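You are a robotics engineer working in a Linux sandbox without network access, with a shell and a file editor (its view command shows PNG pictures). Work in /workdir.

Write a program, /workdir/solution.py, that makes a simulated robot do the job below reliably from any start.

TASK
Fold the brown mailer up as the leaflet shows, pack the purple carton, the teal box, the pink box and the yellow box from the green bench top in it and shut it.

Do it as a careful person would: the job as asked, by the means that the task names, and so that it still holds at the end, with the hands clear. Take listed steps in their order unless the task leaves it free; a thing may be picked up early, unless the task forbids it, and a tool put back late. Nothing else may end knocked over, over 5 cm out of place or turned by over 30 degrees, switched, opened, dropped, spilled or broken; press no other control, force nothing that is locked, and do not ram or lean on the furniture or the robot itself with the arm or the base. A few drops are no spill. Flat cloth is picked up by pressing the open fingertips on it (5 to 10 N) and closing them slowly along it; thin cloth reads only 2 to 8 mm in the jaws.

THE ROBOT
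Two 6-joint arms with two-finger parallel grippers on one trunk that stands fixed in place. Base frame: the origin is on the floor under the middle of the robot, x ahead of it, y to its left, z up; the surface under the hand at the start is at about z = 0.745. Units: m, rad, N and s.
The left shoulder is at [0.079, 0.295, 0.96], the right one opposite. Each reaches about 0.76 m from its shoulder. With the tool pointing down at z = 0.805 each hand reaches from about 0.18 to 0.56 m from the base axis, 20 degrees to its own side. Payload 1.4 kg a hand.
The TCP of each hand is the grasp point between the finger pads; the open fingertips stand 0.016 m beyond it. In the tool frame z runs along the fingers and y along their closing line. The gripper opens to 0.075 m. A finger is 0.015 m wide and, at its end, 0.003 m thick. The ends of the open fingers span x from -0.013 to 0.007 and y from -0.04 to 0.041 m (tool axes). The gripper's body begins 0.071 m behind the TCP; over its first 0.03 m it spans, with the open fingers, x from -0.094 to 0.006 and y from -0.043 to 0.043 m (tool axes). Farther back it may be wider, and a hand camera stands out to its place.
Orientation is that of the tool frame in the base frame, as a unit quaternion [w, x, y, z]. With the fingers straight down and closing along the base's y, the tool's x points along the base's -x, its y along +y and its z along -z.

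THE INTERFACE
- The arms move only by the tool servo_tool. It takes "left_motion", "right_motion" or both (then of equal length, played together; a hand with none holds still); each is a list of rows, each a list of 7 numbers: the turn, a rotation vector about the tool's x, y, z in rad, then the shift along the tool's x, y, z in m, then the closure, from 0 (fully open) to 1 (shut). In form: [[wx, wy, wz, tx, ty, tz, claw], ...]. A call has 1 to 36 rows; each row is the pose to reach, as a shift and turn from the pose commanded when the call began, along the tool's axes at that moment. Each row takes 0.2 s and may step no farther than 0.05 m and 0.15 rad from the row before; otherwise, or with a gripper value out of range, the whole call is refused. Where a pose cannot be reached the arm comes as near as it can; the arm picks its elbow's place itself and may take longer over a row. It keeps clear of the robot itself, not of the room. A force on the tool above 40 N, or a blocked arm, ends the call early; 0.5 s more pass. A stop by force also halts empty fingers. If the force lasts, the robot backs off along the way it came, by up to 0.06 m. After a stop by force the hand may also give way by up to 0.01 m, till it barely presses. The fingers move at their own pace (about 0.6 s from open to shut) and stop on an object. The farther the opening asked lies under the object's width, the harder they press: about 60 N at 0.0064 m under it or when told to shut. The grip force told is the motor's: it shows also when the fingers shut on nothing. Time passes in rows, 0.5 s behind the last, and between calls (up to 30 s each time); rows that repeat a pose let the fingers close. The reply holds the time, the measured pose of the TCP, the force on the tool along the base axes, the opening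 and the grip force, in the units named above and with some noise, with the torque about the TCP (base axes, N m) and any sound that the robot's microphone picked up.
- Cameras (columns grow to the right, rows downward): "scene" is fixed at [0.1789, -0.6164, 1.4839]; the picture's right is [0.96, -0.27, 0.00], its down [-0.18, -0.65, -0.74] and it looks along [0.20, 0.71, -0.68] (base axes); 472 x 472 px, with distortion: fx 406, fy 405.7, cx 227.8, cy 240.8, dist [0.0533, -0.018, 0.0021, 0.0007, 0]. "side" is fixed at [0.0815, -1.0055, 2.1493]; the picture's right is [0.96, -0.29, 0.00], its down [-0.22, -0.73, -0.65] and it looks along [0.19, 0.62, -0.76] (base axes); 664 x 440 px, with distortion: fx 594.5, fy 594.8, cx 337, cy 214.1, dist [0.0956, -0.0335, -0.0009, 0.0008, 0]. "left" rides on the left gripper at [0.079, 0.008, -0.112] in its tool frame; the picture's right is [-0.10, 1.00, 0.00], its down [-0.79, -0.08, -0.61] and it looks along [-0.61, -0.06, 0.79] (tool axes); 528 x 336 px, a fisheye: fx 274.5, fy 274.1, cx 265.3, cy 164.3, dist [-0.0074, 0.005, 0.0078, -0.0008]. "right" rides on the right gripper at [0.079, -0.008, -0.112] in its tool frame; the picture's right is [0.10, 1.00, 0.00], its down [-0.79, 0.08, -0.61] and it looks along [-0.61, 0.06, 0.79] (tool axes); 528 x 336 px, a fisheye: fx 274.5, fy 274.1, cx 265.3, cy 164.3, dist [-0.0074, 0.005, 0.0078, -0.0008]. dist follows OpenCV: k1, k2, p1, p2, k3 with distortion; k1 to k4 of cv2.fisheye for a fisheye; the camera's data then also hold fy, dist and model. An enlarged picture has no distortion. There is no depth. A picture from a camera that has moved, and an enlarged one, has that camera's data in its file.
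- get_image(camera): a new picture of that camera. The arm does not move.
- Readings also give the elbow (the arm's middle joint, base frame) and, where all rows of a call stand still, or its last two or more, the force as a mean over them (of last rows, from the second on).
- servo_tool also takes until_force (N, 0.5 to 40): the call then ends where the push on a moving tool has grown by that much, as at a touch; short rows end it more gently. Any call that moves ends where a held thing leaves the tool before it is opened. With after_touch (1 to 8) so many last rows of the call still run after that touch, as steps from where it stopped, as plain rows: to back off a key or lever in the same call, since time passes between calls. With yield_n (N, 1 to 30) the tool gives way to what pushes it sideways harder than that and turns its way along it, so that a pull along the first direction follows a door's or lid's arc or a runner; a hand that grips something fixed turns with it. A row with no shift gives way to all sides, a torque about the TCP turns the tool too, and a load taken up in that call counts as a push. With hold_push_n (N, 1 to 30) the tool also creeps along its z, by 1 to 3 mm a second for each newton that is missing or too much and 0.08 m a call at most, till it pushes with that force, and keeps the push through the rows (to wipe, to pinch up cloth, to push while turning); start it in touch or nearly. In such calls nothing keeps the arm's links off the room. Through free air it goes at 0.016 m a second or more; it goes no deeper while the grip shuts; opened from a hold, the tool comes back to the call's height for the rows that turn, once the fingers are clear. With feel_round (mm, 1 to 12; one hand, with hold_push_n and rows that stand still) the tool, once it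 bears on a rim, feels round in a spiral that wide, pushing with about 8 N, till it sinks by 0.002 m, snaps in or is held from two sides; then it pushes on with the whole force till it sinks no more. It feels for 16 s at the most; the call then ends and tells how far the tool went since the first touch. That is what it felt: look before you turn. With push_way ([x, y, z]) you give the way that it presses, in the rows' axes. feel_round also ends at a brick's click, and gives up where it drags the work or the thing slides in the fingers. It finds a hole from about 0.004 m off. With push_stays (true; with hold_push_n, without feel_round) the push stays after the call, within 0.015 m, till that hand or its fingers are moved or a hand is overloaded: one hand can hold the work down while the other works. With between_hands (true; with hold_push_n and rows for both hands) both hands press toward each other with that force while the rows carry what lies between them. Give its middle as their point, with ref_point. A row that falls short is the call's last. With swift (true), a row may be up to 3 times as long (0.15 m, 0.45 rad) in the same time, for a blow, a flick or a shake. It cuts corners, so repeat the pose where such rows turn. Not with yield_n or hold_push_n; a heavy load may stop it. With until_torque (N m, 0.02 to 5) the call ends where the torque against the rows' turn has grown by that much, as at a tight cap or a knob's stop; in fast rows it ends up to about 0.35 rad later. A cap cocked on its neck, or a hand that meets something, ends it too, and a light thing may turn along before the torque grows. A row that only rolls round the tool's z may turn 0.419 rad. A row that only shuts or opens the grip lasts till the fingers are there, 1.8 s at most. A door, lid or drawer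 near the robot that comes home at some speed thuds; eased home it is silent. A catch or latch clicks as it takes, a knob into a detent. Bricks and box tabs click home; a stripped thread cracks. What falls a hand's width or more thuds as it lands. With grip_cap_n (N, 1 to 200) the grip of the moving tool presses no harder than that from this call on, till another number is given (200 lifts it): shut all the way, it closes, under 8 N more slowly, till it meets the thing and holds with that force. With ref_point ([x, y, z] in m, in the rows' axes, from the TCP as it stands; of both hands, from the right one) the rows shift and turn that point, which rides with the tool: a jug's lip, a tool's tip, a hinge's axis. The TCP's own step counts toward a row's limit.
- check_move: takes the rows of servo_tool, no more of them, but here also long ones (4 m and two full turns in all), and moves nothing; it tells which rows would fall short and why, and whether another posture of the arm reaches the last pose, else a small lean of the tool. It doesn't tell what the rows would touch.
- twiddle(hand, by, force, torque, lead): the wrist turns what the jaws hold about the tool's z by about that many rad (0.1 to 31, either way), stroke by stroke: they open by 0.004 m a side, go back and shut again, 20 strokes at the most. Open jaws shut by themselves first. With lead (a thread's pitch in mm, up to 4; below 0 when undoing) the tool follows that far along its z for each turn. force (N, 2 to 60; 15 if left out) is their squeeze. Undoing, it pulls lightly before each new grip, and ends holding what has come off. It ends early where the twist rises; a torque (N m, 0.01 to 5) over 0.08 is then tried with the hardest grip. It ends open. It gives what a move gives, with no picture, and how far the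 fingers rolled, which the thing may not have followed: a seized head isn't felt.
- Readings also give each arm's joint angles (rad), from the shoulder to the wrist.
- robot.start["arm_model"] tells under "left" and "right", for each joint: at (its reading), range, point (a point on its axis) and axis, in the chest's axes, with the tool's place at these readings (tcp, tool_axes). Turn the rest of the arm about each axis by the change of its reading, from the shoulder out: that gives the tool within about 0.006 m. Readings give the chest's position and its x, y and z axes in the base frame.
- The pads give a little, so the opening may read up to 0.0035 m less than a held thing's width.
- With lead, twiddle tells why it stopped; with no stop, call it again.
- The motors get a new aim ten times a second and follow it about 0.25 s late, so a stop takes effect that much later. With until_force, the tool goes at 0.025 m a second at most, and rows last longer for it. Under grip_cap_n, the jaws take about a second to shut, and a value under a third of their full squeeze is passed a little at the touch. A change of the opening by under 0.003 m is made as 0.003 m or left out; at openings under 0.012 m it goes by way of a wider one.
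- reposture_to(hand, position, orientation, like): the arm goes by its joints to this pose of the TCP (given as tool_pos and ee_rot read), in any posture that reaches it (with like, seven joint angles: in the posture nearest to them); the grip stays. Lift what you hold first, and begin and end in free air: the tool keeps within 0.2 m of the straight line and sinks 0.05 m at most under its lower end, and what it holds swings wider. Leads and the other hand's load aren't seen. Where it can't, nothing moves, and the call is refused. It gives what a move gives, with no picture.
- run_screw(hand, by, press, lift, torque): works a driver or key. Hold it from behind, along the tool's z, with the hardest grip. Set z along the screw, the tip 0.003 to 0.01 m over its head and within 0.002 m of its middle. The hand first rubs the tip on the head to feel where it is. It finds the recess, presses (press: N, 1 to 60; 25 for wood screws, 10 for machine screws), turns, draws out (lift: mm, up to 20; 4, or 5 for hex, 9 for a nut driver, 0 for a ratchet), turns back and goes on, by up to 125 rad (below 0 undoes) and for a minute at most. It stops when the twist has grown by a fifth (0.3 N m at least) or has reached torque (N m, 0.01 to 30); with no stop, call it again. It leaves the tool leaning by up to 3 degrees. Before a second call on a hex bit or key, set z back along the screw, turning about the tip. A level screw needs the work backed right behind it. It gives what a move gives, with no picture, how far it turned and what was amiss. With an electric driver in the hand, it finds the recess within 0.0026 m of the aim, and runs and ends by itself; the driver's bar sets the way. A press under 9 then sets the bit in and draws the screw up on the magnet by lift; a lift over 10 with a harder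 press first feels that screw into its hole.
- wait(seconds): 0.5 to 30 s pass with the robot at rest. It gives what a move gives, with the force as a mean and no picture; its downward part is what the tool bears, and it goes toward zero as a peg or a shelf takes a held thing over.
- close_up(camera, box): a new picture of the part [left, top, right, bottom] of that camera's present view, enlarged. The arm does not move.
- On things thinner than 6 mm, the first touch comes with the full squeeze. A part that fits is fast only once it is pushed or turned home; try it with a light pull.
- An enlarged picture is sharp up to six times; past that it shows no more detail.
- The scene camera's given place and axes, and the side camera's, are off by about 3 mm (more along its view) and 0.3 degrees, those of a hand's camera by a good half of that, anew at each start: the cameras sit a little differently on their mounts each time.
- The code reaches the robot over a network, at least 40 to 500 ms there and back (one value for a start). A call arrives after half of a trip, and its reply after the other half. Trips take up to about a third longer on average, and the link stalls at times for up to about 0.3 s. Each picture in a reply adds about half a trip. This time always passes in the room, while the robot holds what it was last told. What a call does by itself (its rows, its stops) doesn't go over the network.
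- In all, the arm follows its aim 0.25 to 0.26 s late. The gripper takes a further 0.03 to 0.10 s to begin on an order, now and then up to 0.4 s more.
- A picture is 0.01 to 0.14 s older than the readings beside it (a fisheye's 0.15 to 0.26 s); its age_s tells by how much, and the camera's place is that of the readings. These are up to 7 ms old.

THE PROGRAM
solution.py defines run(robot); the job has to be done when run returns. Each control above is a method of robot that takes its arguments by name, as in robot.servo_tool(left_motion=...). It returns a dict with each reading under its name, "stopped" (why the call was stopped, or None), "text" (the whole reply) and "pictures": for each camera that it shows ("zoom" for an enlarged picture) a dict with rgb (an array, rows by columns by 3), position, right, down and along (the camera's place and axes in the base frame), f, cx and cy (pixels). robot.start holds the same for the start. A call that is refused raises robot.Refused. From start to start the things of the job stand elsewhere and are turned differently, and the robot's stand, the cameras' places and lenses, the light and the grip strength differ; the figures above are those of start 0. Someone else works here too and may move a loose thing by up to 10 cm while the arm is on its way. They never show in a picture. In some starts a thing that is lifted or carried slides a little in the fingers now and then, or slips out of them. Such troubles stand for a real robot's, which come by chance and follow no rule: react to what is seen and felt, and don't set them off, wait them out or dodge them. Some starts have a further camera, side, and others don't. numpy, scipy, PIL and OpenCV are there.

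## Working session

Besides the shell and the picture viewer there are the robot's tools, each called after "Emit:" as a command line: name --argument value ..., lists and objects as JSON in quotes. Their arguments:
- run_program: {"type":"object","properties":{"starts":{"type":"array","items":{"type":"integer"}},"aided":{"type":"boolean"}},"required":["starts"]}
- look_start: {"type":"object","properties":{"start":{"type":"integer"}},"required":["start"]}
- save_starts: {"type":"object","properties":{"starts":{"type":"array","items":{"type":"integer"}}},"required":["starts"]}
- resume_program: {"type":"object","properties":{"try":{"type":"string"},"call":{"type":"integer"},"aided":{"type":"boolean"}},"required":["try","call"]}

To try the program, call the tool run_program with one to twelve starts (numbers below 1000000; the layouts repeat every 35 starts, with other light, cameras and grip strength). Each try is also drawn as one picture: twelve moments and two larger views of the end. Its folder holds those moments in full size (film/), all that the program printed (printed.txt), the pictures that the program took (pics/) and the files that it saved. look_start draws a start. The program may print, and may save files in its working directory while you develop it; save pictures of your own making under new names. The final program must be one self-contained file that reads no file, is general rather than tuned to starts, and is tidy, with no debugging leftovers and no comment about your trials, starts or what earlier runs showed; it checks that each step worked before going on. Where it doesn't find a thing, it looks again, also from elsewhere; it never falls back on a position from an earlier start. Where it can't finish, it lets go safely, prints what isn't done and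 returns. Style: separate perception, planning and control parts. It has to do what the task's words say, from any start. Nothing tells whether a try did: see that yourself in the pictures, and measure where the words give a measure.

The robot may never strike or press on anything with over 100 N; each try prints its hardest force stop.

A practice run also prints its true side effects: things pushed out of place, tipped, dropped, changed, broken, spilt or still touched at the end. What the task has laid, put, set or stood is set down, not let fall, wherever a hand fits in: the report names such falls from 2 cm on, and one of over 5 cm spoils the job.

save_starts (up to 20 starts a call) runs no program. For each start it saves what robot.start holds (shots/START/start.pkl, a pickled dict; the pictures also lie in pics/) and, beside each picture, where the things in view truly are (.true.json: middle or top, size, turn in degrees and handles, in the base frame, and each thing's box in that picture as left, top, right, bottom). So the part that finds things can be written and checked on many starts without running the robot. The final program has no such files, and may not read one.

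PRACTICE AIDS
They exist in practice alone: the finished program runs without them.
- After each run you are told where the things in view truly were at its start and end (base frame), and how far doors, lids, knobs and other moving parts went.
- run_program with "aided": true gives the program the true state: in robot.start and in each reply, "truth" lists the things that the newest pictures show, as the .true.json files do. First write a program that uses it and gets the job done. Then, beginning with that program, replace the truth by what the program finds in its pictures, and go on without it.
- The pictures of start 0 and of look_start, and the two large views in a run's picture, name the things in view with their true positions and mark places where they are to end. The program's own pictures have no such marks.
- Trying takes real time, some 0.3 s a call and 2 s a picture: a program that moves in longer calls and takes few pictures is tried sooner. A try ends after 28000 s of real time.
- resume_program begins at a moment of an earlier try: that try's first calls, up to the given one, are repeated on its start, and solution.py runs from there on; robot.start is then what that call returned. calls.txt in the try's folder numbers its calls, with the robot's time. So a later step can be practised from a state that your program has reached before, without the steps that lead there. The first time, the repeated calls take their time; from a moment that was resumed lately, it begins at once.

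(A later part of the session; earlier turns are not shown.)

```bash
cd /workdir; cat src/4_planning.py
```

```text
# ======================================================================================
# Planning
# ======================================================================================

class Target:
    """A pose of the fingertips, the jaws' opening, and the force and torque to exert there."""

    def __init__(self, tip, opening=None, force=(0, 0, 0), torque=(0, 0, 0)):
        self.tip, self.opening = tip, opening
        self.force, self.torque = np.array(force, float), np.array(torque, float)

    def pressing(self, force, at=(0, 0, 0)):
        """With a further force, at a point given in the tool's axes."""
        torque = np.cross(self.tip[:3, :3] @ at, force)
        return Target(self.tip, self.opening, self.force + force, self.torque + torque)

    def opened(self, opening):
        return Target(self.tip, opening, self.force, self.torque)

    def relaxed(self):
        return Target(self.tip, self.opening)

    def backed(self, distance):
        return Target(self.tip @ shift(z=-distance), self.opening)

    def shifted(self, x=0, y=0, z=0):
        return Target(shift(x, y, z) @ self.tip, self.opening)

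    def moved(self, matrix):
        axes = matrix[:3, :3]
        return Target(matrix @ self.tip, self.opening, axes @ self.force, axes @ self.torque)

    def mirrored(self):
        flip = np.array([-1, 1, 1])
        tip = np.diag([*flip, 1]) @ self.tip @ np.diag([1, -1, 1, 1])
        return Target(tip, self.opening, flip * self.force, -flip * self.torque)

    def toward(self, other, share):
        return Target(between(self.tip, other.tip, share), other.opening,
                      self.force + share * (other.force - self.force),
                      self.torque + share * (other.torque - self.torque))


def for_hand(hand, targets):
    """Targets on the mailer's right side, or their mirror images for the left hand."""
    return {hand: [target if hand == "right" else target.mirrored() for target in targets]}


def fingertip(point, attitude, opening=0):
    return Target(pose(leaning(*attitude), point), opening)


def behind(panel, angles, x, y, gap=0):
    """A point at a gap from the outer face of a panel."""
    return carried(panel_poses(angles)[panel], (x, y, -CARD / 2 - gap))


def inward(panel, angles):
    return panel_poses(angles)[panel][:3, 2]


def pushing(panel, angles, x, y, gap, attitude, force):
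    """Shut fingers that push on the outer face of a panel."""
    point = np.maximum(behind(panel, angles, x, y, gap), (-np.inf, -np.inf, 7))
    return fingertip(point, attitude).pressing(force * inward(panel, angles))


def pinching(panel, angles, x, y, pointing, face):
    """Jaws on both faces of a panel, pointing along a direction of the blank."""
    along = unit([*pointing, 0])
    axes = np.column_stack([np.cross(face * Z, along), face * Z, along])
    return Target(panel_poses(angles)[panel] @ pose(axes, (x, y, 0)), 0)


# ---- Where to look from (base frame) -------------------------------------------------

def watching(hand):
    """Beside the work, with the hand's camera on it."""
    return fingertip((315, 15 - SIDE[hand] * 185, 975), (25, -SIDE[hand] * 112, 180), WIDEST)


def resting(hand):
    return fingertip((300, -20 - SIDE[hand] * 340, 930), (0, 180, 180), WIDEST)


def surveying(hand):
    """Places from which one hand sees its half of the bench."""
    return [fingertip((x, -SIDE[hand] * y, z), (lean, -SIDE[hand] * azimuth, 180), WIDEST)
            for x, y, z, lean, azimuth in ((285, 200, 950, -15, 180), (470, 160, 955, 32, 180),
                                           (470, 340, 955, 30, 195), (285, 350, 935, -18, 180))]


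def calibrating(hand, blank):
    """Varied postures from which the hand's camera sees the flat blank."""
    x, y = np.clip(blank[:2, 3], (350, -50), (420, 80))
    side = -SIDE[hand]
    postures = [(0, 150, 900, 0, 0, 0), (100, 140, 840, -.5, -.3, 1.4), (-20, 170, 830, -.6, 0, 1.5),
                (60, 120, 830, 0, -.5, .7), (-30, 130, 850, 0, 0, -.1), (80, 180, 880, -.3, -.6, 0),
                (0, 190, 820, .15, -.1, 1.2), (40, 120, 860, -.7, -.2, .6)]
    return [Target(pose(rotation([rx * side, ry, 0]) @ rotation([0, 0, -rz * side]) @ leaning(0, 180, 180),
                        (x + dx, y + side * dy, z)), 0) for dx, dy, z, rx, ry, rz in postures]


# ---- Moving the boxes ----------------------------------------------------------------

RELAY = (370, 15)           # where the right hand leaves a box for the left
HOVER = 85
# Balls around the open hand: x, y, z from the fingertips, and the radius.
HAND_HULL = np.array([(0, 38, 0, 6), (0, -38, 0, 6), (0, 50, -82, 14), (0, -50, -82, 14), (-85, 35, -94, 14),
                      (-85, -35, -94, 14), (89, 0, -126, 18), (-44, 0, -160, 42), (-44, 0, -200, 48)], float)


def box_grasp(box, lean, azimuth):
    """The tip's pose in a box's frame, with level jaws that lean toward an azimuth."""
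    axes = leaning(lean, azimuth, 180)
    height = box.size[2] / 2 - 4 + 5 * abs(sind(lean))
    return pose(axes, np.append(axes[:2, 2] * 6, height))


def box_grasps(box):
    """All ways to take a box, best first: the grasp, the same once the jaws have squared it, its width."""
    choices = [(azimuth, twist, box.size[1], abs(twist)) for azimuth in (0, 180)
               for twist in ((0, -10, 10, -20, 20) if box.size[1] > 30 else (0, -15, 15, -30, 30))]
    if box.size[0] < WIDEST - 10:
        choices += [(azimuth, 0, box.size[0], box.size[0] / 2 - 10) for azimuth in (-90, 90)]
    grasps = [(cost + .4 * abs(lean - 12), lean, azimuth, twist, width)
              for azimuth, twist, width, cost in choices for lean in (-38, -30, -20, -10, 0, 12, 22, 30, 38)]
    return [(box_grasp(box, lean, azimuth + twist), box_grasp(box, lean, azimuth), width)
            for _, lean, azimuth, twist, width in sorted(grasps)]


def can_stand(arm, tips, bench, others, margin):
    """For many tip poses: does the arm reach them, and the hand miss trunk, sill and other boxes?"""
    centres, radii = tips[:, None, :3, 3] + HAND_HULL[:, :3] @ tips[:, :3, :3].swapaxes(1, 2), HAND_HULL[:, 3]
    beside_trunk = np.maximum((centres[..., [0, 2, 2]] - (180, 890, 800)) * (1, 1, -1), 0)
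    clear = length(beside_trunk) > radii
    clear &= centres[..., 1] + radii < bench.left - bench.SILL_DEPTH * (centres[..., 2] + radii > bench.SILL_UNDERSIDE)
    for box in others:
        beyond = np.abs(carried(inverse(box.place), centres) - Z * box.size[2] / 2) - box.size / 2
        clear &= length(np.maximum(beyond, 0)) > radii + 6
    return clear.all(1) & (arm.margins(tips) > margin)


def can_take(arm, places, grasp, bench, others, margin):
    """For many places of a box: can the hand come down to this grasp on it?"""
    tips = np.array(places).reshape(-1, 4, 4) @ grasp
    return np.all([can_stand(arm, tips @ shift(z=-back), bench, others, margin) for back in (0, 40, HOVER)], axis=0)


def plan_transfer(arm, box, bench, others, places):
    """The best grasp that takes a box to one of the places, which come in order of preference."""
    places = np.array(places).reshape(-1, 4, 4)
    turns = np.abs(wrapped(np.degrees(np.arctan2(places[:, 1, 0], places[:, 0, 0])) - bench_place(box.place)[2]))
    plans = []
    for rank, (grasp, squared, width) in enumerate(box_grasps(box)):
        if len(plans) < 12 and can_take(arm, [box.place], grasp, bench, others, .15)[0]:
            for index in np.flatnonzero(can_take(arm, places, squared, bench, others, .15) & (turns < 140))[:20]:
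                way = np.array([between(box.place @ squared, places[index] @ squared, share)
                                for share in np.linspace(0, 1, 9)])
                lifted = shift(z=carrying_height(box, places[index], others)) @ way
                if can_stand(arm, shift(z=20) @ way, bench, [], .1).all() and arm.margins(lifted).min() > .1:
                    plans.append((rank + 60 * index / len(places), rank, grasp, squared, width, places[index]))
                    break
    return min(plans)[2:] if plans else None


def parking_places(arm, box, bench, others):
    """Places at the bench's left end, clear of the folding, from which the box can be packed."""
    row = bench.parking_row
    spots = [(x, row + y) for y in (0, 30, 60, -30, -60) for x in np.arange(max(bench.front + 50, 280), bench.back + 50, 10)
             if (y >= 0 or x > 520)
             and all(length(other.place[:2, 3] - (x, row + y)) > box.radius + other.radius + 5 for other in others)]
    places = [on_bench(x, y, yaw) for x, y in sorted(spots, key=lambda spot: spot[0] + 2 * abs(spot[1] - row))
              for yaw in sorted(range(-165, 181, 15), key=lambda yaw: abs(sind(yaw - 20)))]
    for margin in (.25, .12):
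        usable = np.any([can_take(arm, places, grasp, bench, others, margin) for grasp in packing_grasps(box)], axis=0)
        if usable.sum() > 5:
            break
    return list(itertools.compress(places, usable))


def dragging(arm, box):
    """The stroke of shut fingers that press on a far box and draw it nearer."""
    away = unit((box.place[:3, 3] - arm.shoulder) * (1, 1, 0))
    attitude = (52, np.degrees(np.arctan2(-away[1], -away[0])), 90 * arm.side)
    start = fingertip(box.place[:3, 3] + 4 * away + box.size[2] * Z, attitude)
    return start, start.shifted(*-110 * away).pressing(-2 * away)


def carrying_height(box, place, others):
    """As low as the boxes along the way allow."""
    way = np.linspace(box.place[:2, 3], place[:2, 3], 20)
    return max([15] + [other.size[2] + 10 for other in others
                       if length(way - other.place[:2, 3]).min() < box.radius + other.radius + 25])


# Where each box goes in the mailer: x, y, the way its length runs, and its tilt about the mailer's
# x and y, which keeps the fingers off the walls. The wings and the tuck come down outside these.
PACKING = {"purple carton": (24, 34, 180, 21, 0), "pink box": (-45, -3, -90, 0, 11),
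           "teal box": (4, -15, -90, 0, 0), "yellow box": (52, -14, -90, 0, -13)}


def packing_grasps(box):
    return [box_grasp(box, 25 if box.size[1] > 30 else 12, azimuth) for azimuth in (0, 180)]


def packed_pose(box):
    """The box's pose in the mailer at the moment when its lowest edge touches the floor."""
    x, y, yaw, about_x, about_y = PACKING[box.name]
    tilted = pose(rotation(np.radians([about_x, about_y, 0])) @ rotation(Z * np.radians(yaw)), (x, y, 0))
    return shift(z=CARD - carried(tilted, box.corners)[:, 2].min()) @ tilted


# ---- Sliding the blank (base frame) --------------------------------------------------

PRESSING_SPOTS = folded(inner_points(15, 14), {}) * (1, 1, 0)


def next_slide(place, goal, bench):
    """A place on the way to the goal that one stroke reaches."""
    yaw, wanted = bench_place(place)[2], bench_place(goal)[2]
    middle, end = carried(place, BLANK_MIDDLE), carried(goal, BLANK_MIDDLE)
    if abs(wrapped(wanted - yaw)) > 32:
        turned = on_bench(0, 0, yaw + 35 * np.sign(wrapped(wanted - yaw)))
        end[0] = min(end[0], bench.back - 10 - carried(turned, BORDER - BLANK_MIDDLE)[:, 0].max())
        end[0] = max(end[0], bench.front + 90)
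    else:
        turned = on_bench(0, 0, yaw + 1.12 * wrapped(wanted - yaw))
    end = middle + (end - middle) * min(1.1, 110 / (length(end - middle) + 1))
    return pose(turned[:3, :3], end) @ shift(*-BLANK_MIDDLE)


def sliding(arm, start, end, bench):
    """The stroke of one hand that presses on the blank and takes it from start to end."""
    centred = shift(*BLANK_MIDDLE)
    places = [between(start @ centred, end @ centred, share) @ inverse(centred) for share in np.linspace(0, 1, 9)]
    tracks = np.array([carried(place, PRESSING_SPOTS) for place in places]).swapaxes(0, 1) + Z
    wanted = carried(places[4], BLANK_MIDDLE) - (25, 135 * arm.side, 0)
    for track in sorted(tracks, key=lambda track: length((track[4] - wanted) * (.7, 1, 0))):
        stroke, nearest = [], track[:, 0].min()
        for point, step in zip(track, np.diff(track, axis=0, prepend=track[:1])):
            away = point - arm.shoulder
            lean = min(np.interp(length(away[:2]), (300, 560), (12, 30)), np.interp(nearest, (250, 400), (-22, 30)))
            stroke.append(fingertip(point, (lean, np.degrees(np.arctan2(-away[1], -away[0])), 180))
                          .pressing(3.6 * unit(step) - 8 * Z))
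        if nearest > max(bench.front + 25, 250) and arm.margins([target.tip for target in stroke]).min() > .25:
            return stroke
    raise Failed("the blank lies out of reach")


# ---- The front and back walls (from here on in the mailer's frame) -------------------

FRONT_DEPTH = 68
HOLDING_DOWN = fingertip((-25, 32, 1), (20, 150, 90))


def spanning_front(angle, span, inner=0, outer=0, height=-3):
    """One pad on the front wall's crease and one at its edge, each pressing down so hard."""
    crease = np.array([55, -59, CARD])
    edge = carried(panel_poses({"front": angle})["front"], (55, -127, 0)) + Z * CARD / 2
    way = unit(edge - crease - Z * CARD * (angle <= 0))
    axes = np.column_stack([-X, -way, np.cross(X, way)]) @ rotation(Y * np.radians(-10))
    target = Target(pose(axes, crease + Z * height + way * span / 2 - 6 * axes[:, 0]), span)
    return target.pressing(-inner * Z, (6, span / 2, 0)).pressing(-outer * Z, (6, -span / 2, 0))


def front_push(angle, force):
    """One pad of the open jaws lifts the front wall by its edge, then pushes it over well below that."""
    low, inset = max(0, 60 - angle), np.interp(angle, (40, 75, 130), (15, 31, 23))
    pad = behind("front", {"front": angle}, 52, -127 + inset * cosd(low), inset * sind(low) + min(2, angle / 30))
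    axes, panel = leaning(30, -90, 90), panel_poses({"front": angle})["front"]
    target = Target(pose(axes, np.maximum(pad, (-np.inf, -np.inf, 4)) + 22 * axes[:, 1]), 44)
    return target.pressing(force * (panel[:3, 2] + low / 60 * panel[:3, 1]), (0, -22, 0))


def front_hold(angle):
    return pinching("front", {"front": angle}, 45, -105, (0, 1), -1)


def propped(place, angle):
    """The blank tilted up on its right and far corners, so that a hand gets under its left."""
    return place @ turn_about((240, 53, 0), (-94, 162, 0), angle)


def back_hold(angle, slant=29, x=-118, y=108):
    return pinching("back", {"back": angle}, x, y, (cosd(slant), -sind(slant)), -1)


def back_turn(start, angle):
    """In the base frame: the back wall is turned up while the blank comes down and swings round."""
    x, y, yaw = bench_place(start)
    x, yaw, tilt = lookup(angle, [(0, x, yaw, 24), (30, x, -60, 12), (60, 410, -75, 0), (100, 420, -88, 0)])
    moment = 30 + 2 * angle
    target = back_hold(angle).moved(propped(on_bench(x, y, yaw), tilt))
    down = moment / 118 + np.interp(angle, (70, 130), (0, 2))
    return Target(target.tip, 0, -down * Z, .6 * moment * on_bench(x, y, yaw)[:3, 0])


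# ---- The ears and side walls (planned on the right side) -----------------------------

def handle(angle):
    return pinching("front", {"front": angle}, 65, -85, (-sind(20), cosd(20)), -1)


def ear_push(wall, wall_angle, angle, effort=1, gap=3):
    if wall == "back":
        give, azimuth = lookup(angle, [(0, 0, 20), (30, 3, 16), (60, 1.5, 12), (90, 0, 9.7), (150, -5, 5)])
        attitude, y = (42, azimuth, -15), 78
    else:
        give, attitude, y = 0, (38, np.interp(angle, (0, 60, 140), (-20, 0, 10)), 180), -78
    ear = f"right {wall} ear"
    return pushing(ear, {wall: wall_angle + give, ear: angle}, 135, y, gap, attitude, effort * (.5 + angle / 200))


def ear_hold(back, ear):
    return pinching("right back ear", {"back": back, "right back ear": ear}, 122, 88, (-sind(42), -cosd(42)), 1)


def side_jaws(point, outward, forward, opening=0, force=(0, 0, 0)):
    """Jaws that close along x, with the inner pad at a point, leaning outward and to the robot."""
    axes = axes_along(-np.array([sind(outward), -sind(forward) * cosd(outward), cosd(forward) * cosd(outward)]), -Y)
    return Target(pose(axes, point - axes[:, 1] * opening / 2), opening).pressing(force, (0, opening / 2, 0))


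def side_roll(outer, curl, inset=30):
    """One pad raises the side and curls it over; the other comes down outside the outer wall."""
    angles, total = {"right outer": outer, "right top": curl / 2, "right inner": curl / 2}, outer + curl
    outward, forward = lookup(total, [(0, 60, 0), (60, 55, 5), (135, 22, 15), (195, 18, 20), (250, 0, 20)])
    slant = max(0, 107 - outward - total)
    point = behind("right inner", angles, 240 - inset * cosd(slant), -10, 2 + inset * sind(slant))
    span = (np.interp(total, (200, 245), (118, 104)) - point[0]) / cosd(outward)
    axes = panel_poses(angles)["right inner"]
    target = side_jaws(point, outward, forward, min(WIDEST, np.interp(total, (138, 165), (0, 1)) * span),
                       np.interp(total, (0, 135, 270), (.3, .7, 1.8)) * axes[:3, 2])
    return target.pressing(np.interp(curl, (100, 135), (0, 2.5)) * axes[:3, 0])


def side_approach(x, height):
    return side_jaws(np.array([x, -10, height]), 60, 0)


def side_raise(outer):
    return side_roll(outer, outer * 8 / 15 - 1)


def side_hold(height, forward=20):
    return side_jaws(np.array([94.7, -10, height]), 0, forward)


# ---- The lid -------------------------------------------------------------------------

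WING_HEIGHT = 122


def wing_jaws(point, opening):
    """Jaws from the side, closing along y, with the front pad at a point."""
    return fingertip(point + Y * opening / 2, (68, 0, 180), opening)


def wing_push(angle, effort=1, gap=3, lever=40):
    """The front pad folds the wing in, while the other comes behind the lid."""
    angles = {**WALLS_UP, "right wing": angle}
    point = behind("right wing", angles, 87.4 + lever, WING_HEIGHT + 57.6, gap)
    force = effort * np.interp(angle, (0, 20, 150), (0, .6, 1.8)) * inward("right wing", angles)
    return wing_jaws(point, max(0, 72 - point[1])).pressing(force)


WING_PINCH = wing_jaws(np.array([65, 60.4 - 2 * CARD, WING_HEIGHT]), 2 * CARD).opened(0)


def tuck_push(angle, force, gap=3):
    attitude = (np.interp(angle, (0, 90, 125), (38, 20, 30)), -90, 180)
    return pushing("tuck", {**WALLS_UP, "tuck": angle}, -20, 290, gap + 14 * sind(max(0, 38 - angle)), attitude, force)


def lid_turn(angle):
    return turn_about((0, 59, 69.4), X, angle)


def on_lid(panel, lid, tuck, distance, gap=0):
    """A point on the outside of the lid or the tuck, at a distance from the crease between them."""
    return behind(panel, {**WALLS_UP, "lid": lid, "tuck": tuck}, 30, 242 + distance * (1 if panel == "tuck" else -1), gap)


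def lid_jaws(pad, slope, opening, rear=False, force=(0, 0, 0)):
    """Jaws astride the tuck's crease, with the front or the rear pad at a point."""
    way, sign = Y * cosd(slope) + Z * sind(slope), -1 if rear else 1
    tip = pose(axes_along(np.cross(way, X), X), pad + sign * way * opening / 2)
    return Target(tip, opening).pressing(force, (0, sign * opening / 2, 0))
```

```bash
cd /workdir; cat src/5_control.py; cat src/hook.py
```

```text
# ======================================================================================
# Control
# ======================================================================================

class Slipped(Failed):
    """What a hand carried has left it."""


class Order:
    """What is commanded to one hand in one row, and what that is meant to bring about."""

    def __init__(self, target, tcp, ordered, planned, way):
        self.target, self.tcp, self.ordered, self.planned, self.way = target, tcp, ordered, planned, way


class Hand:
    """One arm's state. Its soft joints are commanded beyond their aim, by friction and load."""

    STIFFNESS = np.array([80e3, 80e3, 80e3, 10e3, 10e3, 10e3])      # N mm / rad
    LAG_RISING = np.array([8, 23, 15, 22, 18, 20]) / 1000           # rad
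    LAG_FALLING = np.array([6, 29, 20, 27, 20, 20]) / 1000

    def __init__(self, name, start):
        self.name, self.arm = name, Arm(name, start)
        self.read(start)
        self.restart()

    def read(self, reply):
        w, *xyz = reply[f"{self.name}_ee_rot"]
        self.tcp = pose(Rotation.from_quat([*xyz, w]).as_matrix(), np.array(reply[f"{self.name}_tool_pos"]) * 1000)
        self.joints = np.array(reply[f"{self.name}_joint angles"])[JOINTS]
        self.width = reply[f"{self.name}_grip_width"] * 1000

    def restart(self):
        """Takes the measured pose as the commanded one, as the robot does after a stop."""
        target = Target(self.arm.true_tip(self.joints), min(self.width, WIDEST))
        self.order = Order(target, self.tcp, self.joints, self.joints, np.zeros(6))
        self.sent, self.adrift = self.tcp, True

    @property
    def aim(self):
        return self.order.target

    @property
    def lag(self):
        return self.order.ordered - self.joints

    @property
    def links(self):
        return self.joints - self.arm.unread(self.lag)

    @property
    def tip(self):
        return self.arm.true_tip(self.links)

    def softness(self, way):
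        """How far the tip gives for each newton along a direction."""
        torques = self.arm.torques(self.order.planned, way, np.zeros(3))
        return (1 + Arm.GIVE) * (torques ** 2 / self.STIFFNESS).sum()

    def orders(self, targets, from_reading):
        way, last, orders = self.order.way.copy(), (self.links if from_reading else self.order.planned).copy(), []
        for target in targets:
            joints = self.arm.joints_for(target.tip)
            moving = np.abs(joints - last) > .002
            way[moving], last[moving] = np.sign(joints - last)[moving], joints[moving]
            lag = way * np.where(way > 0, self.LAG_RISING, self.LAG_FALLING)
            lag += self.arm.torques(joints, target.force, target.torque) / self.STIFFNESS
            ordered = np.clip(joints + lag + self.arm.unread(lag), self.arm.low + .02, self.arm.high - .02)
            orders.append(Order(target, self.arm.chain(ordered)[0] @ inverse(TIP), ordered, joints, way.copy()))
        return orders

    def row(self, order):
        step = inverse(self.sent) @ order.tcp
        closure = float(np.clip(1 - order.target.opening / WIDEST, 0, 1))
        return [*rotation_vector(step).tolist(), *(step[:3, 3] / 1000).tolist(), closure]


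class Rig:
    """Plays paths of targets on the robot."""

    ROW_TIME, MOST_ROWS = 0.2, 36

    def __init__(self, robot):
        self.robot, self.heard, self.still = robot, "", False
        self.hands = {name: Hand(name, robot.start) for name in HANDS}

    def move(self, frame=np.eye(4), speed=150, spin=40, hold=0, grip=None, from_reading=False, carrying=False, **paths):
        """Takes each named hand through its targets, which are given in a frame."""
        current = {name: self.hands[name].aim for name in paths}
        steps = {name: [] for name in paths}
        last = max(len(path) for path in paths.values()) - 1
        for index in range(last + 1):
            wanted = {name: path[min(index, len(path) - 1)].moved(frame) for name, path in paths.items()}
            count = 1
            for name, target in wanted.items():
                target.opening = current[name].opening if target.opening is None else target.opening
                distance, angle = apart(current[name].tip, target.tip)
                seconds = max(distance / speed, angle / spin, length(target.force - current[name].force) / 30)
                count = max(count, int(np.ceil(seconds / self.ROW_TIME - 1e-6)))
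            shares = np.arange(1, count + 1) / count
            if hold and index == last and count > 2 and speed >= 130:       # eased, so that the arm does not swing
                shares = np.insert(shares, -1, 1 - .3 / count)
            for name in paths:
                steps[name] += [current[name].toward(wanted[name], share) for share in shares]
            current = wanted
        orders = [self.hands[name].orders(steps[name], from_reading) for name in paths]
        rows = [dict(zip(paths, row)) for row in zip(*orders)]
        self.heard, self.still = "", False
        self._play(rows + rows[-1:] * hold, {} if grip is None else {"grip_cap_n": grip}, carrying)

    def settle(self, name):
        """Takes out what friction has left of a hand's error in free air."""
        for _ in range(2):
            if apart(self.hands[name].tip, self.hands[name].aim.tip)[0] > 2:
                self.move(**{name: [self.hands[name].aim]}, from_reading=True, hold=1)

    def wait(self, seconds):
        self._read(self.robot.wait(seconds=seconds))

    def _anchor(self, hand):
        """Rows are steps from the commanded pose, which a stop blurs: commands that pose outright."""
        *xyz, w = Rotation.from_matrix(hand.sent[:3, :3]).as_quat().tolist()
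        self._read(self.robot.reposture_to(hand=hand.name, position=(hand.sent[:3, 3] / 1000).tolist(),
                                           orientation=[w, *xyz], like=np.insert(hand.joints, 2, 0).tolist()))
        hand.adrift = self.still = False

    def come_to_rest(self):
        """Waits until the hands have stopped swinging."""
        for hand in self.hands.values():
            if hand.adrift and hand.aim.tip[2, 3] > 900:
                self._anchor(hand)
        for _ in range(0 if self.still else 3):
            before = [hand.tcp for hand in self.hands.values()]
            self.wait(.5)
            if all(apart(tcp, hand.tcp)[0] < 1 for tcp, hand in zip(before, self.hands.values())):
                break
        self.still = True

    def _read(self, reply):
        self.heard += str(reply.get("heard") or "")
        for hand in self.hands.values():
            hand.read(reply)

    def _within_limits(self, rows):
        """Puts rows in between where a step is longer than the robot allows."""
        last, result = {name: hand.sent for name, hand in self.hands.items()}, []
        for row in rows:
            count = int(np.max([np.divide(apart(last[name], row[name].tcp), (49, 8.4)) for name in row])) + 1
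            result += [{name: Order(order.target, between(last[name], order.tcp, (k + 1) / count), order.ordered,
                                    order.planned, order.way) for name, order in row.items()} for k in range(count)]
            last = {name: order.tcp for name, order in row.items()}
        return result

    def _play(self, rows, options, carrying):
        rows = self._within_limits(rows)
        while rows:
            batch, rows = rows[:self.MOST_ROWS], rows[self.MOST_ROWS:]
            motions = {f"{name}_motion": [self.hands[name].row(row[name]) for row in batch] for name in batch[0]}
            reply = self.robot.servo_tool(**motions, **options)
            self._read(reply)
            for name, order in batch[-1].items():
                self.hands[name].order, self.hands[name].sent = order, order.tcp
            stop = reply["stopped"] or ""
            if "left the tool" in stop and not carrying:
                # Card that gives way in the jaws stops the call and slackens both hands: go on.
                for hand in self.hands.values():
                    hand.sent, hand.adrift = hand.tcp, True
                idle = {name: hand.order for name, hand in self.hands.items() if name not in batch[0]}
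                self._play([idle] if idle else [], {}, False)
                done = re.search(r"row (\d+)", stop)
                rows = self._within_limits(batch[min(int(done[1]) if done else len(batch), len(batch) - 1):] + rows)
            elif stop or "out of reach" in reply["text"]:
                for name in HANDS if stop else batch[0]:
                    self.hands[name].restart()
                raise Slipped(stop) if "left the tool" in stop else Failed(stop or "an arm fell short")


class Eyes:
    """Takes pictures, and gives them the true poses of their cameras."""

    def __init__(self, rig):
        self.rig, self.robot, self.hands = rig, rig.robot, rig.hands
        pictures = self.robot.start["pictures"]
        self.lenses = {name: Lens(picture) for name, picture in pictures.items()}
        self.seats = {name: inverse(self._bearer(name)) @ camera_pose(picture) for name, picture in pictures.items()}
        self.fixed = {name: np.eye(4) for name in pictures if name not in HANDS}
        self.tints = {}

    def _bearer(self, camera):
        return self.hands[camera].tcp @ TIP if camera in HANDS else np.eye(4)

    def _correction(self, camera):
        if camera not in HANDS:
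            return self.fixed[camera]
        hand = self.hands[camera]
        return hand.tip @ hand.arm.mount(hand.arm.errors) @ inverse(self._bearer(camera))

    def _view(self, camera, picture):
        return View(picture, self._correction(camera) @ camera_pose(picture), self.tints[camera])

    def whole(self, camera):
        self.rig.come_to_rest()
        picture = self.robot.get_image(camera=camera)["pictures"][camera]
        if camera not in self.tints:
            self.tints[camera] = bench_tint(picture["rgb"])
        return self._view(camera, picture)

    def close(self, camera, points):
        """An enlarged view of some points."""
        self.rig.come_to_rest()
        lens = self.lenses[camera]
        place = self._correction(camera) @ self._bearer(camera) @ self.seats[camera]
        pixels = lens.project(carried(inverse(place), points))
        size = np.array([lens.width, lens.height])
        margin = 30 * lens.focal[0] / length(points.mean(0) - place[:3, 3])
        low = np.clip(pixels.min(0) - margin, 0, size - 60)
        high = np.clip(pixels.max(0) + margin, low + 60, size)
        box = [int(value) for value in (*low, *high)]
        return self._view(camera, self.robot.close_up(camera=camera, box=box)["pictures"]["zoom"])


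import os, pickle, sys, time, traceback, copy

def _short(k):
    k=k.replace('brown mailer ','').replace('wall top','top').replace(' wall','').replace('lid wing','wing').replace('tuck flap','tuck')
    return k
def _tiny(k): return k.replace('right ','R').replace('left ','L').replace('front ear','fe').replace('back ear','be').replace('front','f').replace('back','b')
def _f(v,d=0): return '('+' '.join(f'{x:.{d}f}' for x in v)+')'

class Spy:
    def __init__(s,robot):
        s.r,s.n,s.start,s.Refused,s.things,s.t=robot,0,robot.start,robot.Refused,{},0
        s.out=open('log.txt','w');s.take(robot.start);s.shown={};s.offset=np.eye(4);s.pics=[];s.fric=[]
    def take(s,r):
        s.t=r.get('t',s.t);s.last=r
        if r.get('truth') is not None:
            s.fresh={t['name'] for t in r['truth']}
            for t in r['truth']: s.things[t['name']]=t
    def __getattr__(s,name):
        def call(**k):
            try: r=getattr(s.r,name)(**k)
            except s.Refused as e: s.say('!! refused',name,e);raise
            s.n+=1;s.take(r)
            if r.get('stopped') or 'out of reach' in r['text'] or r.get('heard'):
                s.say('!!' if not r.get('heard') or r.get('stopped') else '..',*[l for l in r['text'].split('\n') if not l.startswith(('t:','left_','right_','left joint','right joint','chest','stops so far'))])
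            return r
        return call
    def say(s,*a): print(f'#{s.n} {s.t:.0f}s',*a,file=s.out,flush=True)
    def angles(s): return {_short(k):t['now'] for k,t in s.things.items() if 'now' in t and k.startswith('brown')}
    def true_place(s,name='brown mailer'):
        t=s.things.get(name)
        if t: return s.offset@on_bench(t['centre'][0]*1000,t['centre'][1]*1000,t['yaw']+(90 if name!='brown mailer' else 0))
    def news(s):
        out=[]
        for k,v in s.angles().items():
            if abs(v-s.shown.get(k,0))>=2: s.shown[k]=v;out.append(f'{_tiny(k)}={v:.0f}')
        for k in ('brown mailer',*BOX_SIZES):
            t=s.things.get(k)
            if t:
                v=np.r_[np.array(t['centre'])*1000-[0,0,745],t['yaw'],t.get('tilt',0)]
                if np.abs(v-s.shown.get(k,999)).max()>=3: s.shown[k]=v;out.append(('M' if k[0]=='b' else k[:2])+_f(v))
        return ' '.join(out)

def _caller():
    f=sys._getframe(2);names=[]
    while f and len(names)<2:
        if isinstance(f.f_locals.get('self'),Job) and f.f_code.co_name not in('move','until','attempt','look','pick','locate') and f.f_code.co_name[0] not in '<_': names.append(f.f_code.co_name)
        f=f.f_back
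    return names[0] if names else '?'

def _slim(p): return {**{k:v for k,v in p.items() if k!='rgb'},'png':cv2.imencode('.png',p['rgb'])[1]}

def run(robot):
    spy=Spy(robot);resume=HOOK.get('resume');states={};looks=[]
    if resume:
        first,st=pickle.load(open(f'/workdir/runs/{resume[0]}/states.pkl','rb'));st=st[resume[1]];spy.start=first;spy.n=resume[1]
    first=spy.start
    job=Job(spy);rig=job.rig
    if resume:
        for h,hand in job.hands.items():
            hand.read(robot.start);e,hand.sent,(tip,op,F,M),rest=st['hands'][h];hand.arm.errors=e;hand.adrift=False;hand.order=Order(Target(tip,op,F,M),*rest)
        for k,v in st['job'].items(): setattr(job,k,v)
        job.bench=st['bench'] and Bench(*st['bench'])
        for k,v in st['boxes'].items(): job.boxes[k].__dict__.update(v)
        job.eyes.fixed,job.eyes.tints,spy.offset=st['fixed'],st['tints'],st['offset'];spy.things={**st['things'],**spy.things}
    def save(step):
        states[spy.n]=copy.deepcopy(dict(step=step,hands={h:(x.arm.errors,x.sent,(x.aim.tip,x.aim.opening,x.aim.force,x.aim.torque),(x.order.tcp,x.order.ordered,x.order.planned,x.order.way)) for h,x in job.hands.items()},
            bench=job.bench and (job.bench.front,job.bench.back,job.bench.left),job={k:v for k,v in job.__dict__.items() if k not in('rig','hands','eyes','boxes','bench') and not callable(v)},boxes={k:b.__dict__ for k,b in job.boxes.items()},fixed=job.eyes.fixed,tints=job.eyes.tints,offset=spy.offset,things=spy.things))
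    def dump():
        pickle.dump((first,states),open('states.pkl','wb'));pickle.dump(looks,open('looks.pkl','wb'));pickle.dump(spy.fric,open('fric.pkl','wb'))
    move0=rig.move
    def move(frame=np.eye(4),**k):
        try: move0(frame,**k)
        except Failed as e: spy.say('!! failed',_caller(),e);raise
        L=[];W=job.place if job.place is not None else np.eye(4)
        for h in HANDS:
            if h in k:
                x=job.hands[h];T,A=inverse(W)@x.tip,inverse(W)@x.aim.tip;F=W[:3,:3].T@x.aim.force;r=np.degrees(rotation_vector(T@inverse(A)))
                L.append(f"{h[0]}{_f(A[:3,3])}e{_f((T-A)[:3,3])}"+(f'r{_f(r)}' if length(r)>3 else '')+(f'F{_f(F)}' if length(F)>.5 else '')+(f'w{x.width:.1f}' if abs(x.width-x.aim.opening)>1.5 else '')+('R'+_f(spy.last[h+'_wrist_force']) if length(np.array(spy.last[h+'_wrist_force']))>22 else ''))
                if length(F)<.01: spy.fric.append((h,x.order.way.copy(),x.order.ordered-x.joints,x.joints,k.get('hold',0),_caller()))
        spy.say(_caller(),*L,'|',spy.news())
    rig.move=move
    init0=View.__init__
    def init(v,picture,place,tint): init0(v,picture,place,tint);v.raw=(picture,tint)
    View.__init__=init
    def keep(kind,views,**k): looks.append(dict(kind=kind,n=spy.n,who=_caller(),views=[(_slim(v.raw[0]),v.place,v.raw[1]) for v in views],true=spy.true_place(),angles=spy.angles(),things=copy.deepcopy(spy.things),offset=spy.offset,**copy.deepcopy(k)))
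    G=globals();fit0=G['fit_mailer']
    def fit(views,place,angles,unsure,*a,**k):
        t=time.process_time();out=fit0(views,place,angles,unsure,*a,**k);t=time.process_time()-t;keep('mailer',views,place=place,given=angles,unsure=unsure,out=out)
        p,a,mis=out;T=spy.true_place();TA=spy.angles()
        if T is None:
            spy.say('LOOK',_caller(),_f(bench_place(p)),' '.join(f'{_tiny(k)}={a[k]:.0f}' for k in unsure),f'mis {mis:.3f}');return out
        d=bench_place(inverse(T)@p);bad=[k for k in unsure if k in TA and abs(a[k]-TA[k])>10];off=length(np.array(d[:2]))>6 or abs(d[2])>3.5
        spy.say('LOOK',_caller(),'d'+_f(d,1),' '.join(f'{_tiny(k)}={a[k]:.0f}/{TA.get(k,np.nan):.0f}' for k in unsure),f'mis {mis:.3f} {t:.1f}s','!! OFF' if (bad or off) and job.bench is not None else '')
        if HOOK.get('fix') and job.bench is not None and (bad or off or mis>.05): return (T if off else p),{**a,**{k:TA[k] for k in bad}},0
        return out
    G['fit_mailer']=fit
    cam0=G['fit_camera']
    def cam(view,blank,place,*a):
        out=cam0(view,blank,place,*a);keep('camera',[view],blank=blank,place=place,out=out)
        spy.say('CAM',None if out is None else _f(apart(view.place,out),1));return out
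    G['fit_camera']=cam
    bench0=G['measure_bench']
    def bench(views):
        out=bench0(views);keep('bench',views);spy.say('BENCH',_f((out.front,out.back,out.left)));return out
    G['measure_bench']=bench
    cal0=job.calibrate
    def cal():
        ok=cal0();T=spy.true_place()
        if T is not None: spy.offset=job.place@inverse(T)@spy.offset
        spy.say('CAL',ok,'' if T is None else _f(bench_place(inverse(T)@job.place),1),*[_f(x.arm.errors/Arm.ERROR_SIZES,1) for x in job.hands.values()]);return ok
    job.calibrate=cal
    acal0=Arm.calibrate
    def acal(a,S):
        m=acal0(a,S)
        if len(S)>=7: spy.say('ARM',a.side,_f(m,1))
        return m
    Arm.calibrate=acal
    loc0=job.locate
    def locate(box,views,near=None):
        was=box.place;ok=loc0(box,views,near);T=spy.true_place(box.name);keep('box',views,name=box.name,near=near,out=box.place if ok else None,mailer=job.place)
        d=None if T is None or not ok else bench_place(inverse(T)@box.place);d=d and (d[0],d[1],wrapped(d[2],180))
        off=T is not None and (not ok or length(np.array(d[:2]))>7 or abs(d[2])>8)
        spy.say('BOX',box.colour,ok,_f(bench_place(box.place)) if ok else '','d'+_f(d,1) if d else '','!! OFF' if off else '')
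        if off and HOOK.get('fix') and box.name in spy.fresh: box.place=on_bench(*bench_place(T),job.ground_at(T[:3,3]));return True
        return ok
    job.locate=locate
    look0=job.look
    def look(*a,**k):
        look0(*a,**k);save('look')
    job.look=look
    global print
    import builtins
    def print(*a,**k):
        if 'file' not in k: spy.say('!! PRINT',*a)
        builtins.print(*a,**k)
    try:
        if HOOK.get('script'): exec(HOOK['script'],dict(G,job=job,spy=spy,rig=rig));return
        steps=job.steps()[HOOK.get('first',0):HOOK.get('last',99)]
        for name,step in steps:
            save(name);dump();spy.say('== STEP',name,'|',spy.news())
            try: step()
            except (Failed,robot.Refused) as e:
                print(f'Stopped in {name}: {e}');save('failed');job.let_go();break
        else: save('end');spy.say('== END',spy.news(),{_tiny(k):round(v) for k,v in spy.angles().items()})
    except Exception:
        print(traceback.format_exc())
    finally: dump()
```

```bash
cd /workdir; sed -n 1,360p src/6_job.py
```

```text
# ======================================================================================
# The job
# ======================================================================================

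class Job:
    """The steps of the job. Each looks whether it has worked, and tries again if not."""

    def __init__(self, robot):
        self.rig = Rig(robot)
        self.hands = self.rig.hands
        self.eyes = Eyes(self.rig)
        self.boxes = {name: Box(name, size) for name, size in BOX_SIZES.items()}
        self.place, self.bench, self.carrier = None, None, None
        self.angles = dict.fromkeys(PANELS, 0.0)

    def steps(self):
        return [("find the mailer and the boxes", self.survey),
                ("clear the boxes out of the way", self.clear_bench),
                ("raise the front wall", self.raise_front_wall),
                ("raise the back wall", self.raise_back_wall),
                ("fold the ears in", self.fold_ears),
                ("roll the side walls in", self.roll_sides),
                ("pack the boxes", self.pack),
                ("fold the lid's flaps and shut it", self.shut_lid)]

    # ---- Shared means ----------------------------------------------------------------

    def move(self, **arguments):
        """Moves in the mailer's frame."""
        self.rig.move(self.place, **arguments)

    def aim(self, hand):
        """The hand's present target in the mailer's frame."""
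        return self.hands[hand].aim.moved(inverse(self.place))

    def until(self, done, action, trouble, tries=3, unsure=None):
        """Repeats an action until it has worked."""
        for _ in range(tries):
            if done():
                return
            try:
                action()
            except Failed as failure:
                print(f"Trying again: {failure}.")
                self.let_go()
                if unsure is not None:
                    self.look(HANDS, unsure)
        if not done():
            raise Failed(trouble)

    def let_go(self):
        """Sets down what is carried, opens both hands and takes them away."""
        if self.carrier:
            hand, height = self.carrier
            self.carrier, aim = None, self.hands[hand].aim
            self.rig.move(**{hand: [aim.shifted(z=height - aim.tip[2, 3])]}, speed=50)
        self.rig.move(**{name: [hand.aim.relaxed()] for name, hand in self.hands.items()}, grip=200)
        for name, hand in self.hands.items():
            free = hand.aim.opened(min(WIDEST, max(hand.width + 12, 28)))
            if hand.aim.tip[2, 3] < 920:
                self.rig.move(**{name: [free, free, free.backed(60)]})
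            self.rig.move(**{name: [resting(name)]})

    def look(self, hands, unsure=None):
        """Measures the mailer's place, and the angles in `unsure`, with free hands and fixed cameras."""
        unsure = unsure or {}
        away = {hand: [watching(hand)] for hand in hands if apart(self.hands[hand].aim.tip, watching(hand).tip)[0] > 1}
        if away:
            self.rig.move(**away, speed=220, hold=1)
        cameras = [*hands, *self.eyes.fixed]
        for wide in (False, True):
            if wide:
                yaws = bench_place(self.place)[2] + np.arange(-60, 61, 10)
                self.place = search_mailer([self.eyes.whole(camera) for camera in cameras], self.angles, yaws)
            points = carried(self.place, folded(OUTLINES, self.angles))
            views = [self.eyes.close(camera, points) for camera in cameras]
            place, angles, misfit = fit_mailer(views, self.place, self.angles, unsure)
            if misfit < .05:
                break
        if misfit > .15:
            raise Failed("the mailer does not look as it should")
        self.place, self.angles = place, angles

    def grasp(self, hand, target, opening, widths, lead=70):
        """Comes in along the fingers, shuts them and checks what they hold."""
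        wide = target.opened(opening)
        self.move(**{hand: [wide.backed(lead), wide.backed(25), wide]}, hold=1)
        self.rig.settle(hand)
        self.shut(hand, widths)

    def shut(self, hand, widths):
        self.rig.move(**{hand: [self.hands[hand].aim.opened(0)]}, hold=3, grip=200)
        if not widths[0] < self.hands[hand].width < widths[1]:
            raise Failed(f"the {hand} hand has missed its hold")

    def release(self, hand, opening=30, lead=70):
        slack = self.hands[hand].aim.relaxed()
        free = slack.opened(opening)
        self.rig.move(**{hand: [slack, free, free, free.backed(lead), resting(hand).opened(opening)]})

    def bring(self, hand, hold, place, weight):
        """Slides the mailer, held so, to a place and presses it on the bench there."""
        self.rig.move(place, **{hand: [hold.shifted(z=2)]}, speed=80)
        self.place = place
        self.move(**{hand: [hold, hold.pressing(-weight * Z)]}, hold=1)

    def push_over(self, hand, target_at, stages, holder):
        """Pushes a panel over in stages, fitting the force to how far the fingers trail."""
        extra, ends = 0, [*stages, stages[-1], stages[-1]]
        for start, end in zip(ends, ends[1:]):
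            path = [target_at(angle, extra) for angle in np.linspace(start, end, int((end - start) / 8) + 2)[1:]]
            self.move(**{hand: path, OTHER[hand]: [holder(target) for target in path]}, speed=50, hold=1)
            way = self.place[:3, :3] @ unit(target_at(end, 5).force)
            lag = (self.hands[hand].aim.tip - self.hands[hand].tip)[:3, 3] @ way
            if end == stages[-1] and lag < 2:
                break
            extra = np.clip(extra + .9 * lag / self.hands[hand].softness(way), -3, 5)
        return extra

    # ---- Finding things --------------------------------------------------------------

    def survey(self):
        for _ in range(3):
            if self.calibrate():
                break
        else:
            raise Failed("the flat mailer was not found")
        views = []
        for postures in zip(*[surveying(hand) for hand in HANDS]):
            self.rig.move(**{hand: [posture] for hand, posture in zip(HANDS, postures)}, speed=220, hold=1)
            views += [self.eyes.whole(hand) for hand in HANDS]
        self.bench = measure_bench(views)
        self.calibrate_fixed_cameras()
        for box in self.boxes.values():
            if not self.locate(box, views):
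                self.find(box)

    def calibrate(self):
        """Finds the blank, and from views of it the errors of both arms' readings."""
        self.rig.move(**{hand: surveying(hand)[:1] for hand in HANDS}, hold=1)
        views = [self.eyes.whole(camera) for camera in (*HANDS, *self.eyes.fixed)]
        blank = search_mailer(views, {}, np.arange(-180, 180, 10))
        blank = fit_mailer(views, blank, {}, {})[0]
        sightings = {hand: [] for hand in HANDS}
        for postures in zip(*[[watching(hand), *calibrating(hand, blank), watching(hand)] for hand in HANDS]):
            self.rig.move(**{hand: [posture] for hand, posture in zip(HANDS, postures)}, speed=200, hold=1)
            for name, hand in self.hands.items():
                view = self.eyes.whole(name)
                camera = fit_camera(view, blank, aim_camera(view, blank) if len(sightings[name]) < 3 else view.place, 1)
                if camera is not None:
                    seen = camera @ inverse(view.place) @ hand.tip @ hand.arm.mount(hand.arm.errors)
                    sightings[name].append((hand.joints, hand.lag, seen))
                    hand.arm.calibrate(sightings[name])
        self.place, good = blank, True
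        for name, hand in self.hands.items():
            kept = sightings[name]
            if len(kept) >= 7:
                misses = hand.arm.calibrate(kept)
                kept = list(itertools.compress(kept, misses < max(2.5, 2.5 * np.median(misses))))
            if len(kept) < 7 or hand.arm.calibrate(kept).max() > 6:
                hand.arm.errors, good = 0 * hand.arm.errors, False
        return good

    def calibrate_fixed_cameras(self):
        """Corrects the fixed cameras against the blank, and gives up those that see too little of it."""
        cameras, self.eyes.fixed = self.eyes.fixed, {}
        self.look(HANDS)
        self.rig.move(**{hand: surveying(hand)[-1:] for hand in HANDS}, speed=220)
        self.eyes.fixed = cameras
        for camera in list(cameras):
            view = self.eyes.close(camera, carried(self.place, BORDER))
            place = fit_camera(view, self.place, aim_camera(view, self.place), .3)
            if place is None:
                del cameras[camera]
            else:
                cameras[camera] = place @ inverse(view.place) @ cameras[camera]

    def ground_at(self, point):
        """The height of what lies on the bench at a point: the blank or nothing."""
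        local = carried(inverse(self.place), point)
        flat = ["base"] if self.angles["back"] > 30 else PANELS
        return CARD if any(depth_in(PANELS[name][1], local) > 0 for name in flat) else 0

    def locate(self, box, views, near=None):
        point = search_box(views, box, near)
        place = None if point is None else fit_box(views, box, point, self.ground_at(point))
        if place is not None:
            box.place = place
        return place is not None

    def find(self, box):
        """Looks for a box all over the bench, from ever lower."""
        for drop in (0, 50):
            for postures in zip(*[[watching(hand), *surveying(hand)] for hand in HANDS]):
                self.rig.move(**{hand: [posture.shifted(z=-drop * (self.angles["back"] < 30))]
                                 for hand, posture in zip(HANDS, postures)}, speed=220, hold=1)
                if self.locate(box, [self.eyes.whole(camera) for camera in (*HANDS, *self.eyes.fixed)]):
                    return self.rig.move(**{hand: [resting(hand)] for hand in HANDS}, speed=220)
        raise Failed(f"the {box.name} was not found")

    # ---- Moving the boxes ------------------------------------------------------------

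    def others(self, box):
        return [other for other in self.boxes.values() if other is not box and not other.packed]

    def travel(self, hand, target):
        """Goes to a target above the boxes, whatever way the wrist has to turn."""
        here = self.hands[hand].aim
        here = here.shifted(z=max(0, 830 - here.tip[2, 3])).opened(target.opening)
        midway = Target(self.hands[hand].arm.halfway(here.tip, target.tip))
        self.rig.move(**{hand: [here, midway.shifted(z=max(0, 880 - midway.tip[2, 3])), target]}, speed=200, spin=50, hold=1)

    def draw_nearer(self, hand, box):
        start, end = dragging(self.hands[hand].arm, box)
        self.travel(hand, start.shifted(z=45))
        self.rig.move(**{hand: [start.shifted(z=8), start, start.pressing(-6 * Z)]}, speed=50, hold=1)
        self.rig.move(**{hand: [end.pressing(-6 * Z), end.relaxed(), end.shifted(z=70)]}, speed=60)
        box.place = shift(*.8 * (end.tip - start.tip)[:3, 3]) @ box.place
        self.travel(hand, surveying(hand)[1])
        if not self.locate(box, [self.eyes.whole(hand)], box.place[:2, 3]):
            self.find(box)

    def hover(self, hand, box, grasp):
        """Looks at a box from over its grasp. Tells whether it still lies where it was."""
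        target, was = Target(box.place @ grasp, WIDEST).backed(HOVER), box.place
        self.travel(hand, target)
        if not self.locate(box, [self.eyes.whole(hand)], was[:2, 3]):
            self.find(box)
            return False
        turn = wrapped(bench_place(box.place)[2] - bench_place(was)[2], 180)
        box.place = pose(was[:3, :3] @ rotation(Z * np.radians(turn)), box.place[:3, 3])
        return length((box.place - was)[:3, 3]) < 15 and abs(turn) < 12

    def pick(self, hand, box, grasp, squared, width):
        """Grips a box. Returns the tip's pose in the box's frame."""
        target = Target(box.place @ grasp, WIDEST)
        self.rig.move(**{hand: [target.backed(30), target]}, speed=90, hold=1)
        self.rig.settle(hand)
        self.rig.move(**{hand: [target.opened(0)]}, hold=6, grip=25)
        if not width - 5 < self.hands[hand].width < width + 2.5:
            self.rig.move(**{hand: [target, target, target.backed(HOVER)]}, grip=200)
            raise Slipped(f"the {box.name} is not in the jaws")
        miss = (inverse(target.tip) @ self.hands[hand].tip)[:3, 3]
        self.carrier = hand, target.tip[2, 3]
        return squared @ shift(miss[0], 0, miss[2])

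    def set_down(self, hand, target, room):
        """Lowers what is carried until it stands, and leaves it there."""
        self.rig.move(**{hand: [target.shifted(z=3), target.shifted(z=-1).pressing(-2 * Z)]}, speed=40, hold=1,
                      carrying=True)
        if (self.hands[hand].tip - target.tip)[2, 3] > 3:
            self.rig.move(**{hand: [target.shifted(z=-2).pressing(-5 * Z)]}, hold=1, carrying=True)
        free, self.carrier = target.opened(min(WIDEST, self.hands[hand].width + room)), None
        self.rig.move(**{hand: [free, free, free, free.backed(30), free.backed(HOVER)]}, speed=110, grip=200)

    def transfer(self, hand, box, places):
        """Takes a box to one of the places. Tells whether it has."""
        for _ in range(4):
            plan = plan_transfer(self.hands[hand].arm, box, self.bench, self.others(box), places)
            if plan is None:
                return False
            grasp, squared, width, place = plan
            if self.hover(hand, box, grasp):
                held = Target(self.pick(hand, box, grasp, squared, width))
                place = on_bench(*bench_place(place), self.ground_at(place[:3, 3]))
                height, start = carrying_height(box, place, self.others(box)), self.hands[hand].aim
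                try:
                    self.rig.move(**{hand: [start.shifted(z=height), held.moved(place).shifted(z=height)]},
                                  speed=130, carrying=True)
                    self.set_down(hand, held.moved(place), 30)
                except Failed as failure:
                    self.carrier = None if isinstance(failure, Slipped) else self.carrier
                    place = self.hands[hand].tip @ inverse(held.tip)
                    raise
                finally:
                    box.place = on_bench(*bench_place(place), self.ground_at(place[:3, 3]))
                return True
        return False

    def park(self, box, reserved=()):
        """Takes a box to the bench's left end, by way of the middle if need be."""
        relay = [on_bench(RELAY[0] + dx, RELAY[1], yaw) for dx in (0, 40) for yaw in range(-180, 180, 15)]
        for _ in range(6):
            hand = "left" if box.place[1, 3] > RELAY[1] - 50 else "right"
            if self.hands[OTHER[hand]].aim.tip[2, 3] < 920:
                self.rig.move(**{OTHER[hand]: [resting(OTHER[hand])]}, speed=220)
            try:
                if hand == "left" and self.transfer(hand, box, parking_places(
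                        self.hands[hand].arm, box, self.bench, [*self.others(box), *reserved])):
                    return
                if not self.transfer(hand, box, relay):
                    self.draw_nearer(hand, box)
            except Failed as failure:
                print(f"Trying again: {failure}.")
                self.let_go()
        raise Failed(f"the {box.name} could not be moved")

    def clear_bench(self):
        def distance(box):
            return length(box.place[:2, 3] - self.hands["left" if box.place[1, 3] > 0 else "right"].arm.shoulder[:2])

        # The carton is packed with the hand more upright than the rest, so the nearest place is kept for it.
        carton = Box("purple carton", BOX_SIZES["purple carton"])
        places = parking_places(self.hands["left"].arm, carton, self.bench, [])
        carton.place, reserved = places[0] if places else None, [carton] * bool(places)
        for box in sorted(self.boxes.values(), key=lambda box: (box.place[1, 3] < 0, distance(box))):
            reserved = [] if box.name == carton.name else reserved
            self.park(box, reserved)
        self.rig.move(**{hand: [resting(hand)] for hand in HANDS}, speed=220)

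    # ---- The front and back walls ----------------------------------------------------

    def slide_blank(self):
        goal = self.bench.for_front

        def there():
            distance, angle = apart(self.place, goal)
            return distance < 12 and angle < 6

        def stroke():
            end = next_slide(self.place, goal, self.bench)
            paths = {name: sliding(hand.arm, self.place, end, self.bench) for name, hand in self.hands.items()}
            self.rig.move(**{hand: [path[0].shifted(z=80), path[0].shifted(z=22)] for hand, path in paths.items()})
            self.rig.move(**{hand: [path[0].shifted(z=7), path[0].relaxed(), path[0].relaxed().pressing(-3 * Z), path[0]]
                             for hand, path in paths.items()}, speed=40, hold=1)
            self.rig.move(**paths, speed=60)
            self.rig.move(**{hand: [path[-1].shifted(z=1).pressing(-2 * Z), path[-1].shifted(z=15), path[-1].shifted(z=70)]
                             for hand, path in paths.items()}, speed=100)
            self.place = between(self.place, end, .8)
            self.look(HANDS)

        self.until(there, stroke, "the blank would not slide into place", 14, {})

    def raise_front_wall(self):
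        unsure = {"front": (-2, 110)}

        def attempt():
            if self.angles["front"] < 7:
                self.slide_blank()
                self.lift_front_edge()
            else:
                self.push_front_wall()
            self.look(HANDS, unsure)

        self.look(HANDS)
        self.until(lambda: self.angles["front"] > 62, attempt, "the front wall does not stand", 9, unsure)

    def lift_front_edge(self):
        """Pinches the front wall between its crease and its edge, and tips it up."""
        self.rig.move(right=[resting("right")], speed=220)
        self.move(left=[spanning_front(0, WIDEST, height=height) for height in (70, 20, 14)])
        self.move(left=[spanning_front(0, WIDEST, height=6)], speed=50, hold=1)
        self.move(left=[spanning_front(0, WIDEST, height=5)], from_reading=True, hold=1)
        self.move(left=[spanning_front(0, WIDEST, *forces) for forces in ((0, 0), (2, 0), (4, 2), (11, 7), (11, 7), (16, 2))],
                  speed=20, hold=1)
        self.move(left=[spanning_front(0, FRONT_DEPTH + 3, 16, 2).opened(FRONT_DEPTH - 6)], hold=6, grip=12)
        span = self.hands["left"].width
        self.move(left=[spanning_front(angle, span, 18, -min(4, angle / 6)).opened(span - 6)
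                        for angle in np.linspace(7, 33, 4)], spin=41, hold=1)
        self.move(left=[spanning_front(angle, span, 18).opened(span - 6) for angle in (33, 26, 20)], spin=9)
```

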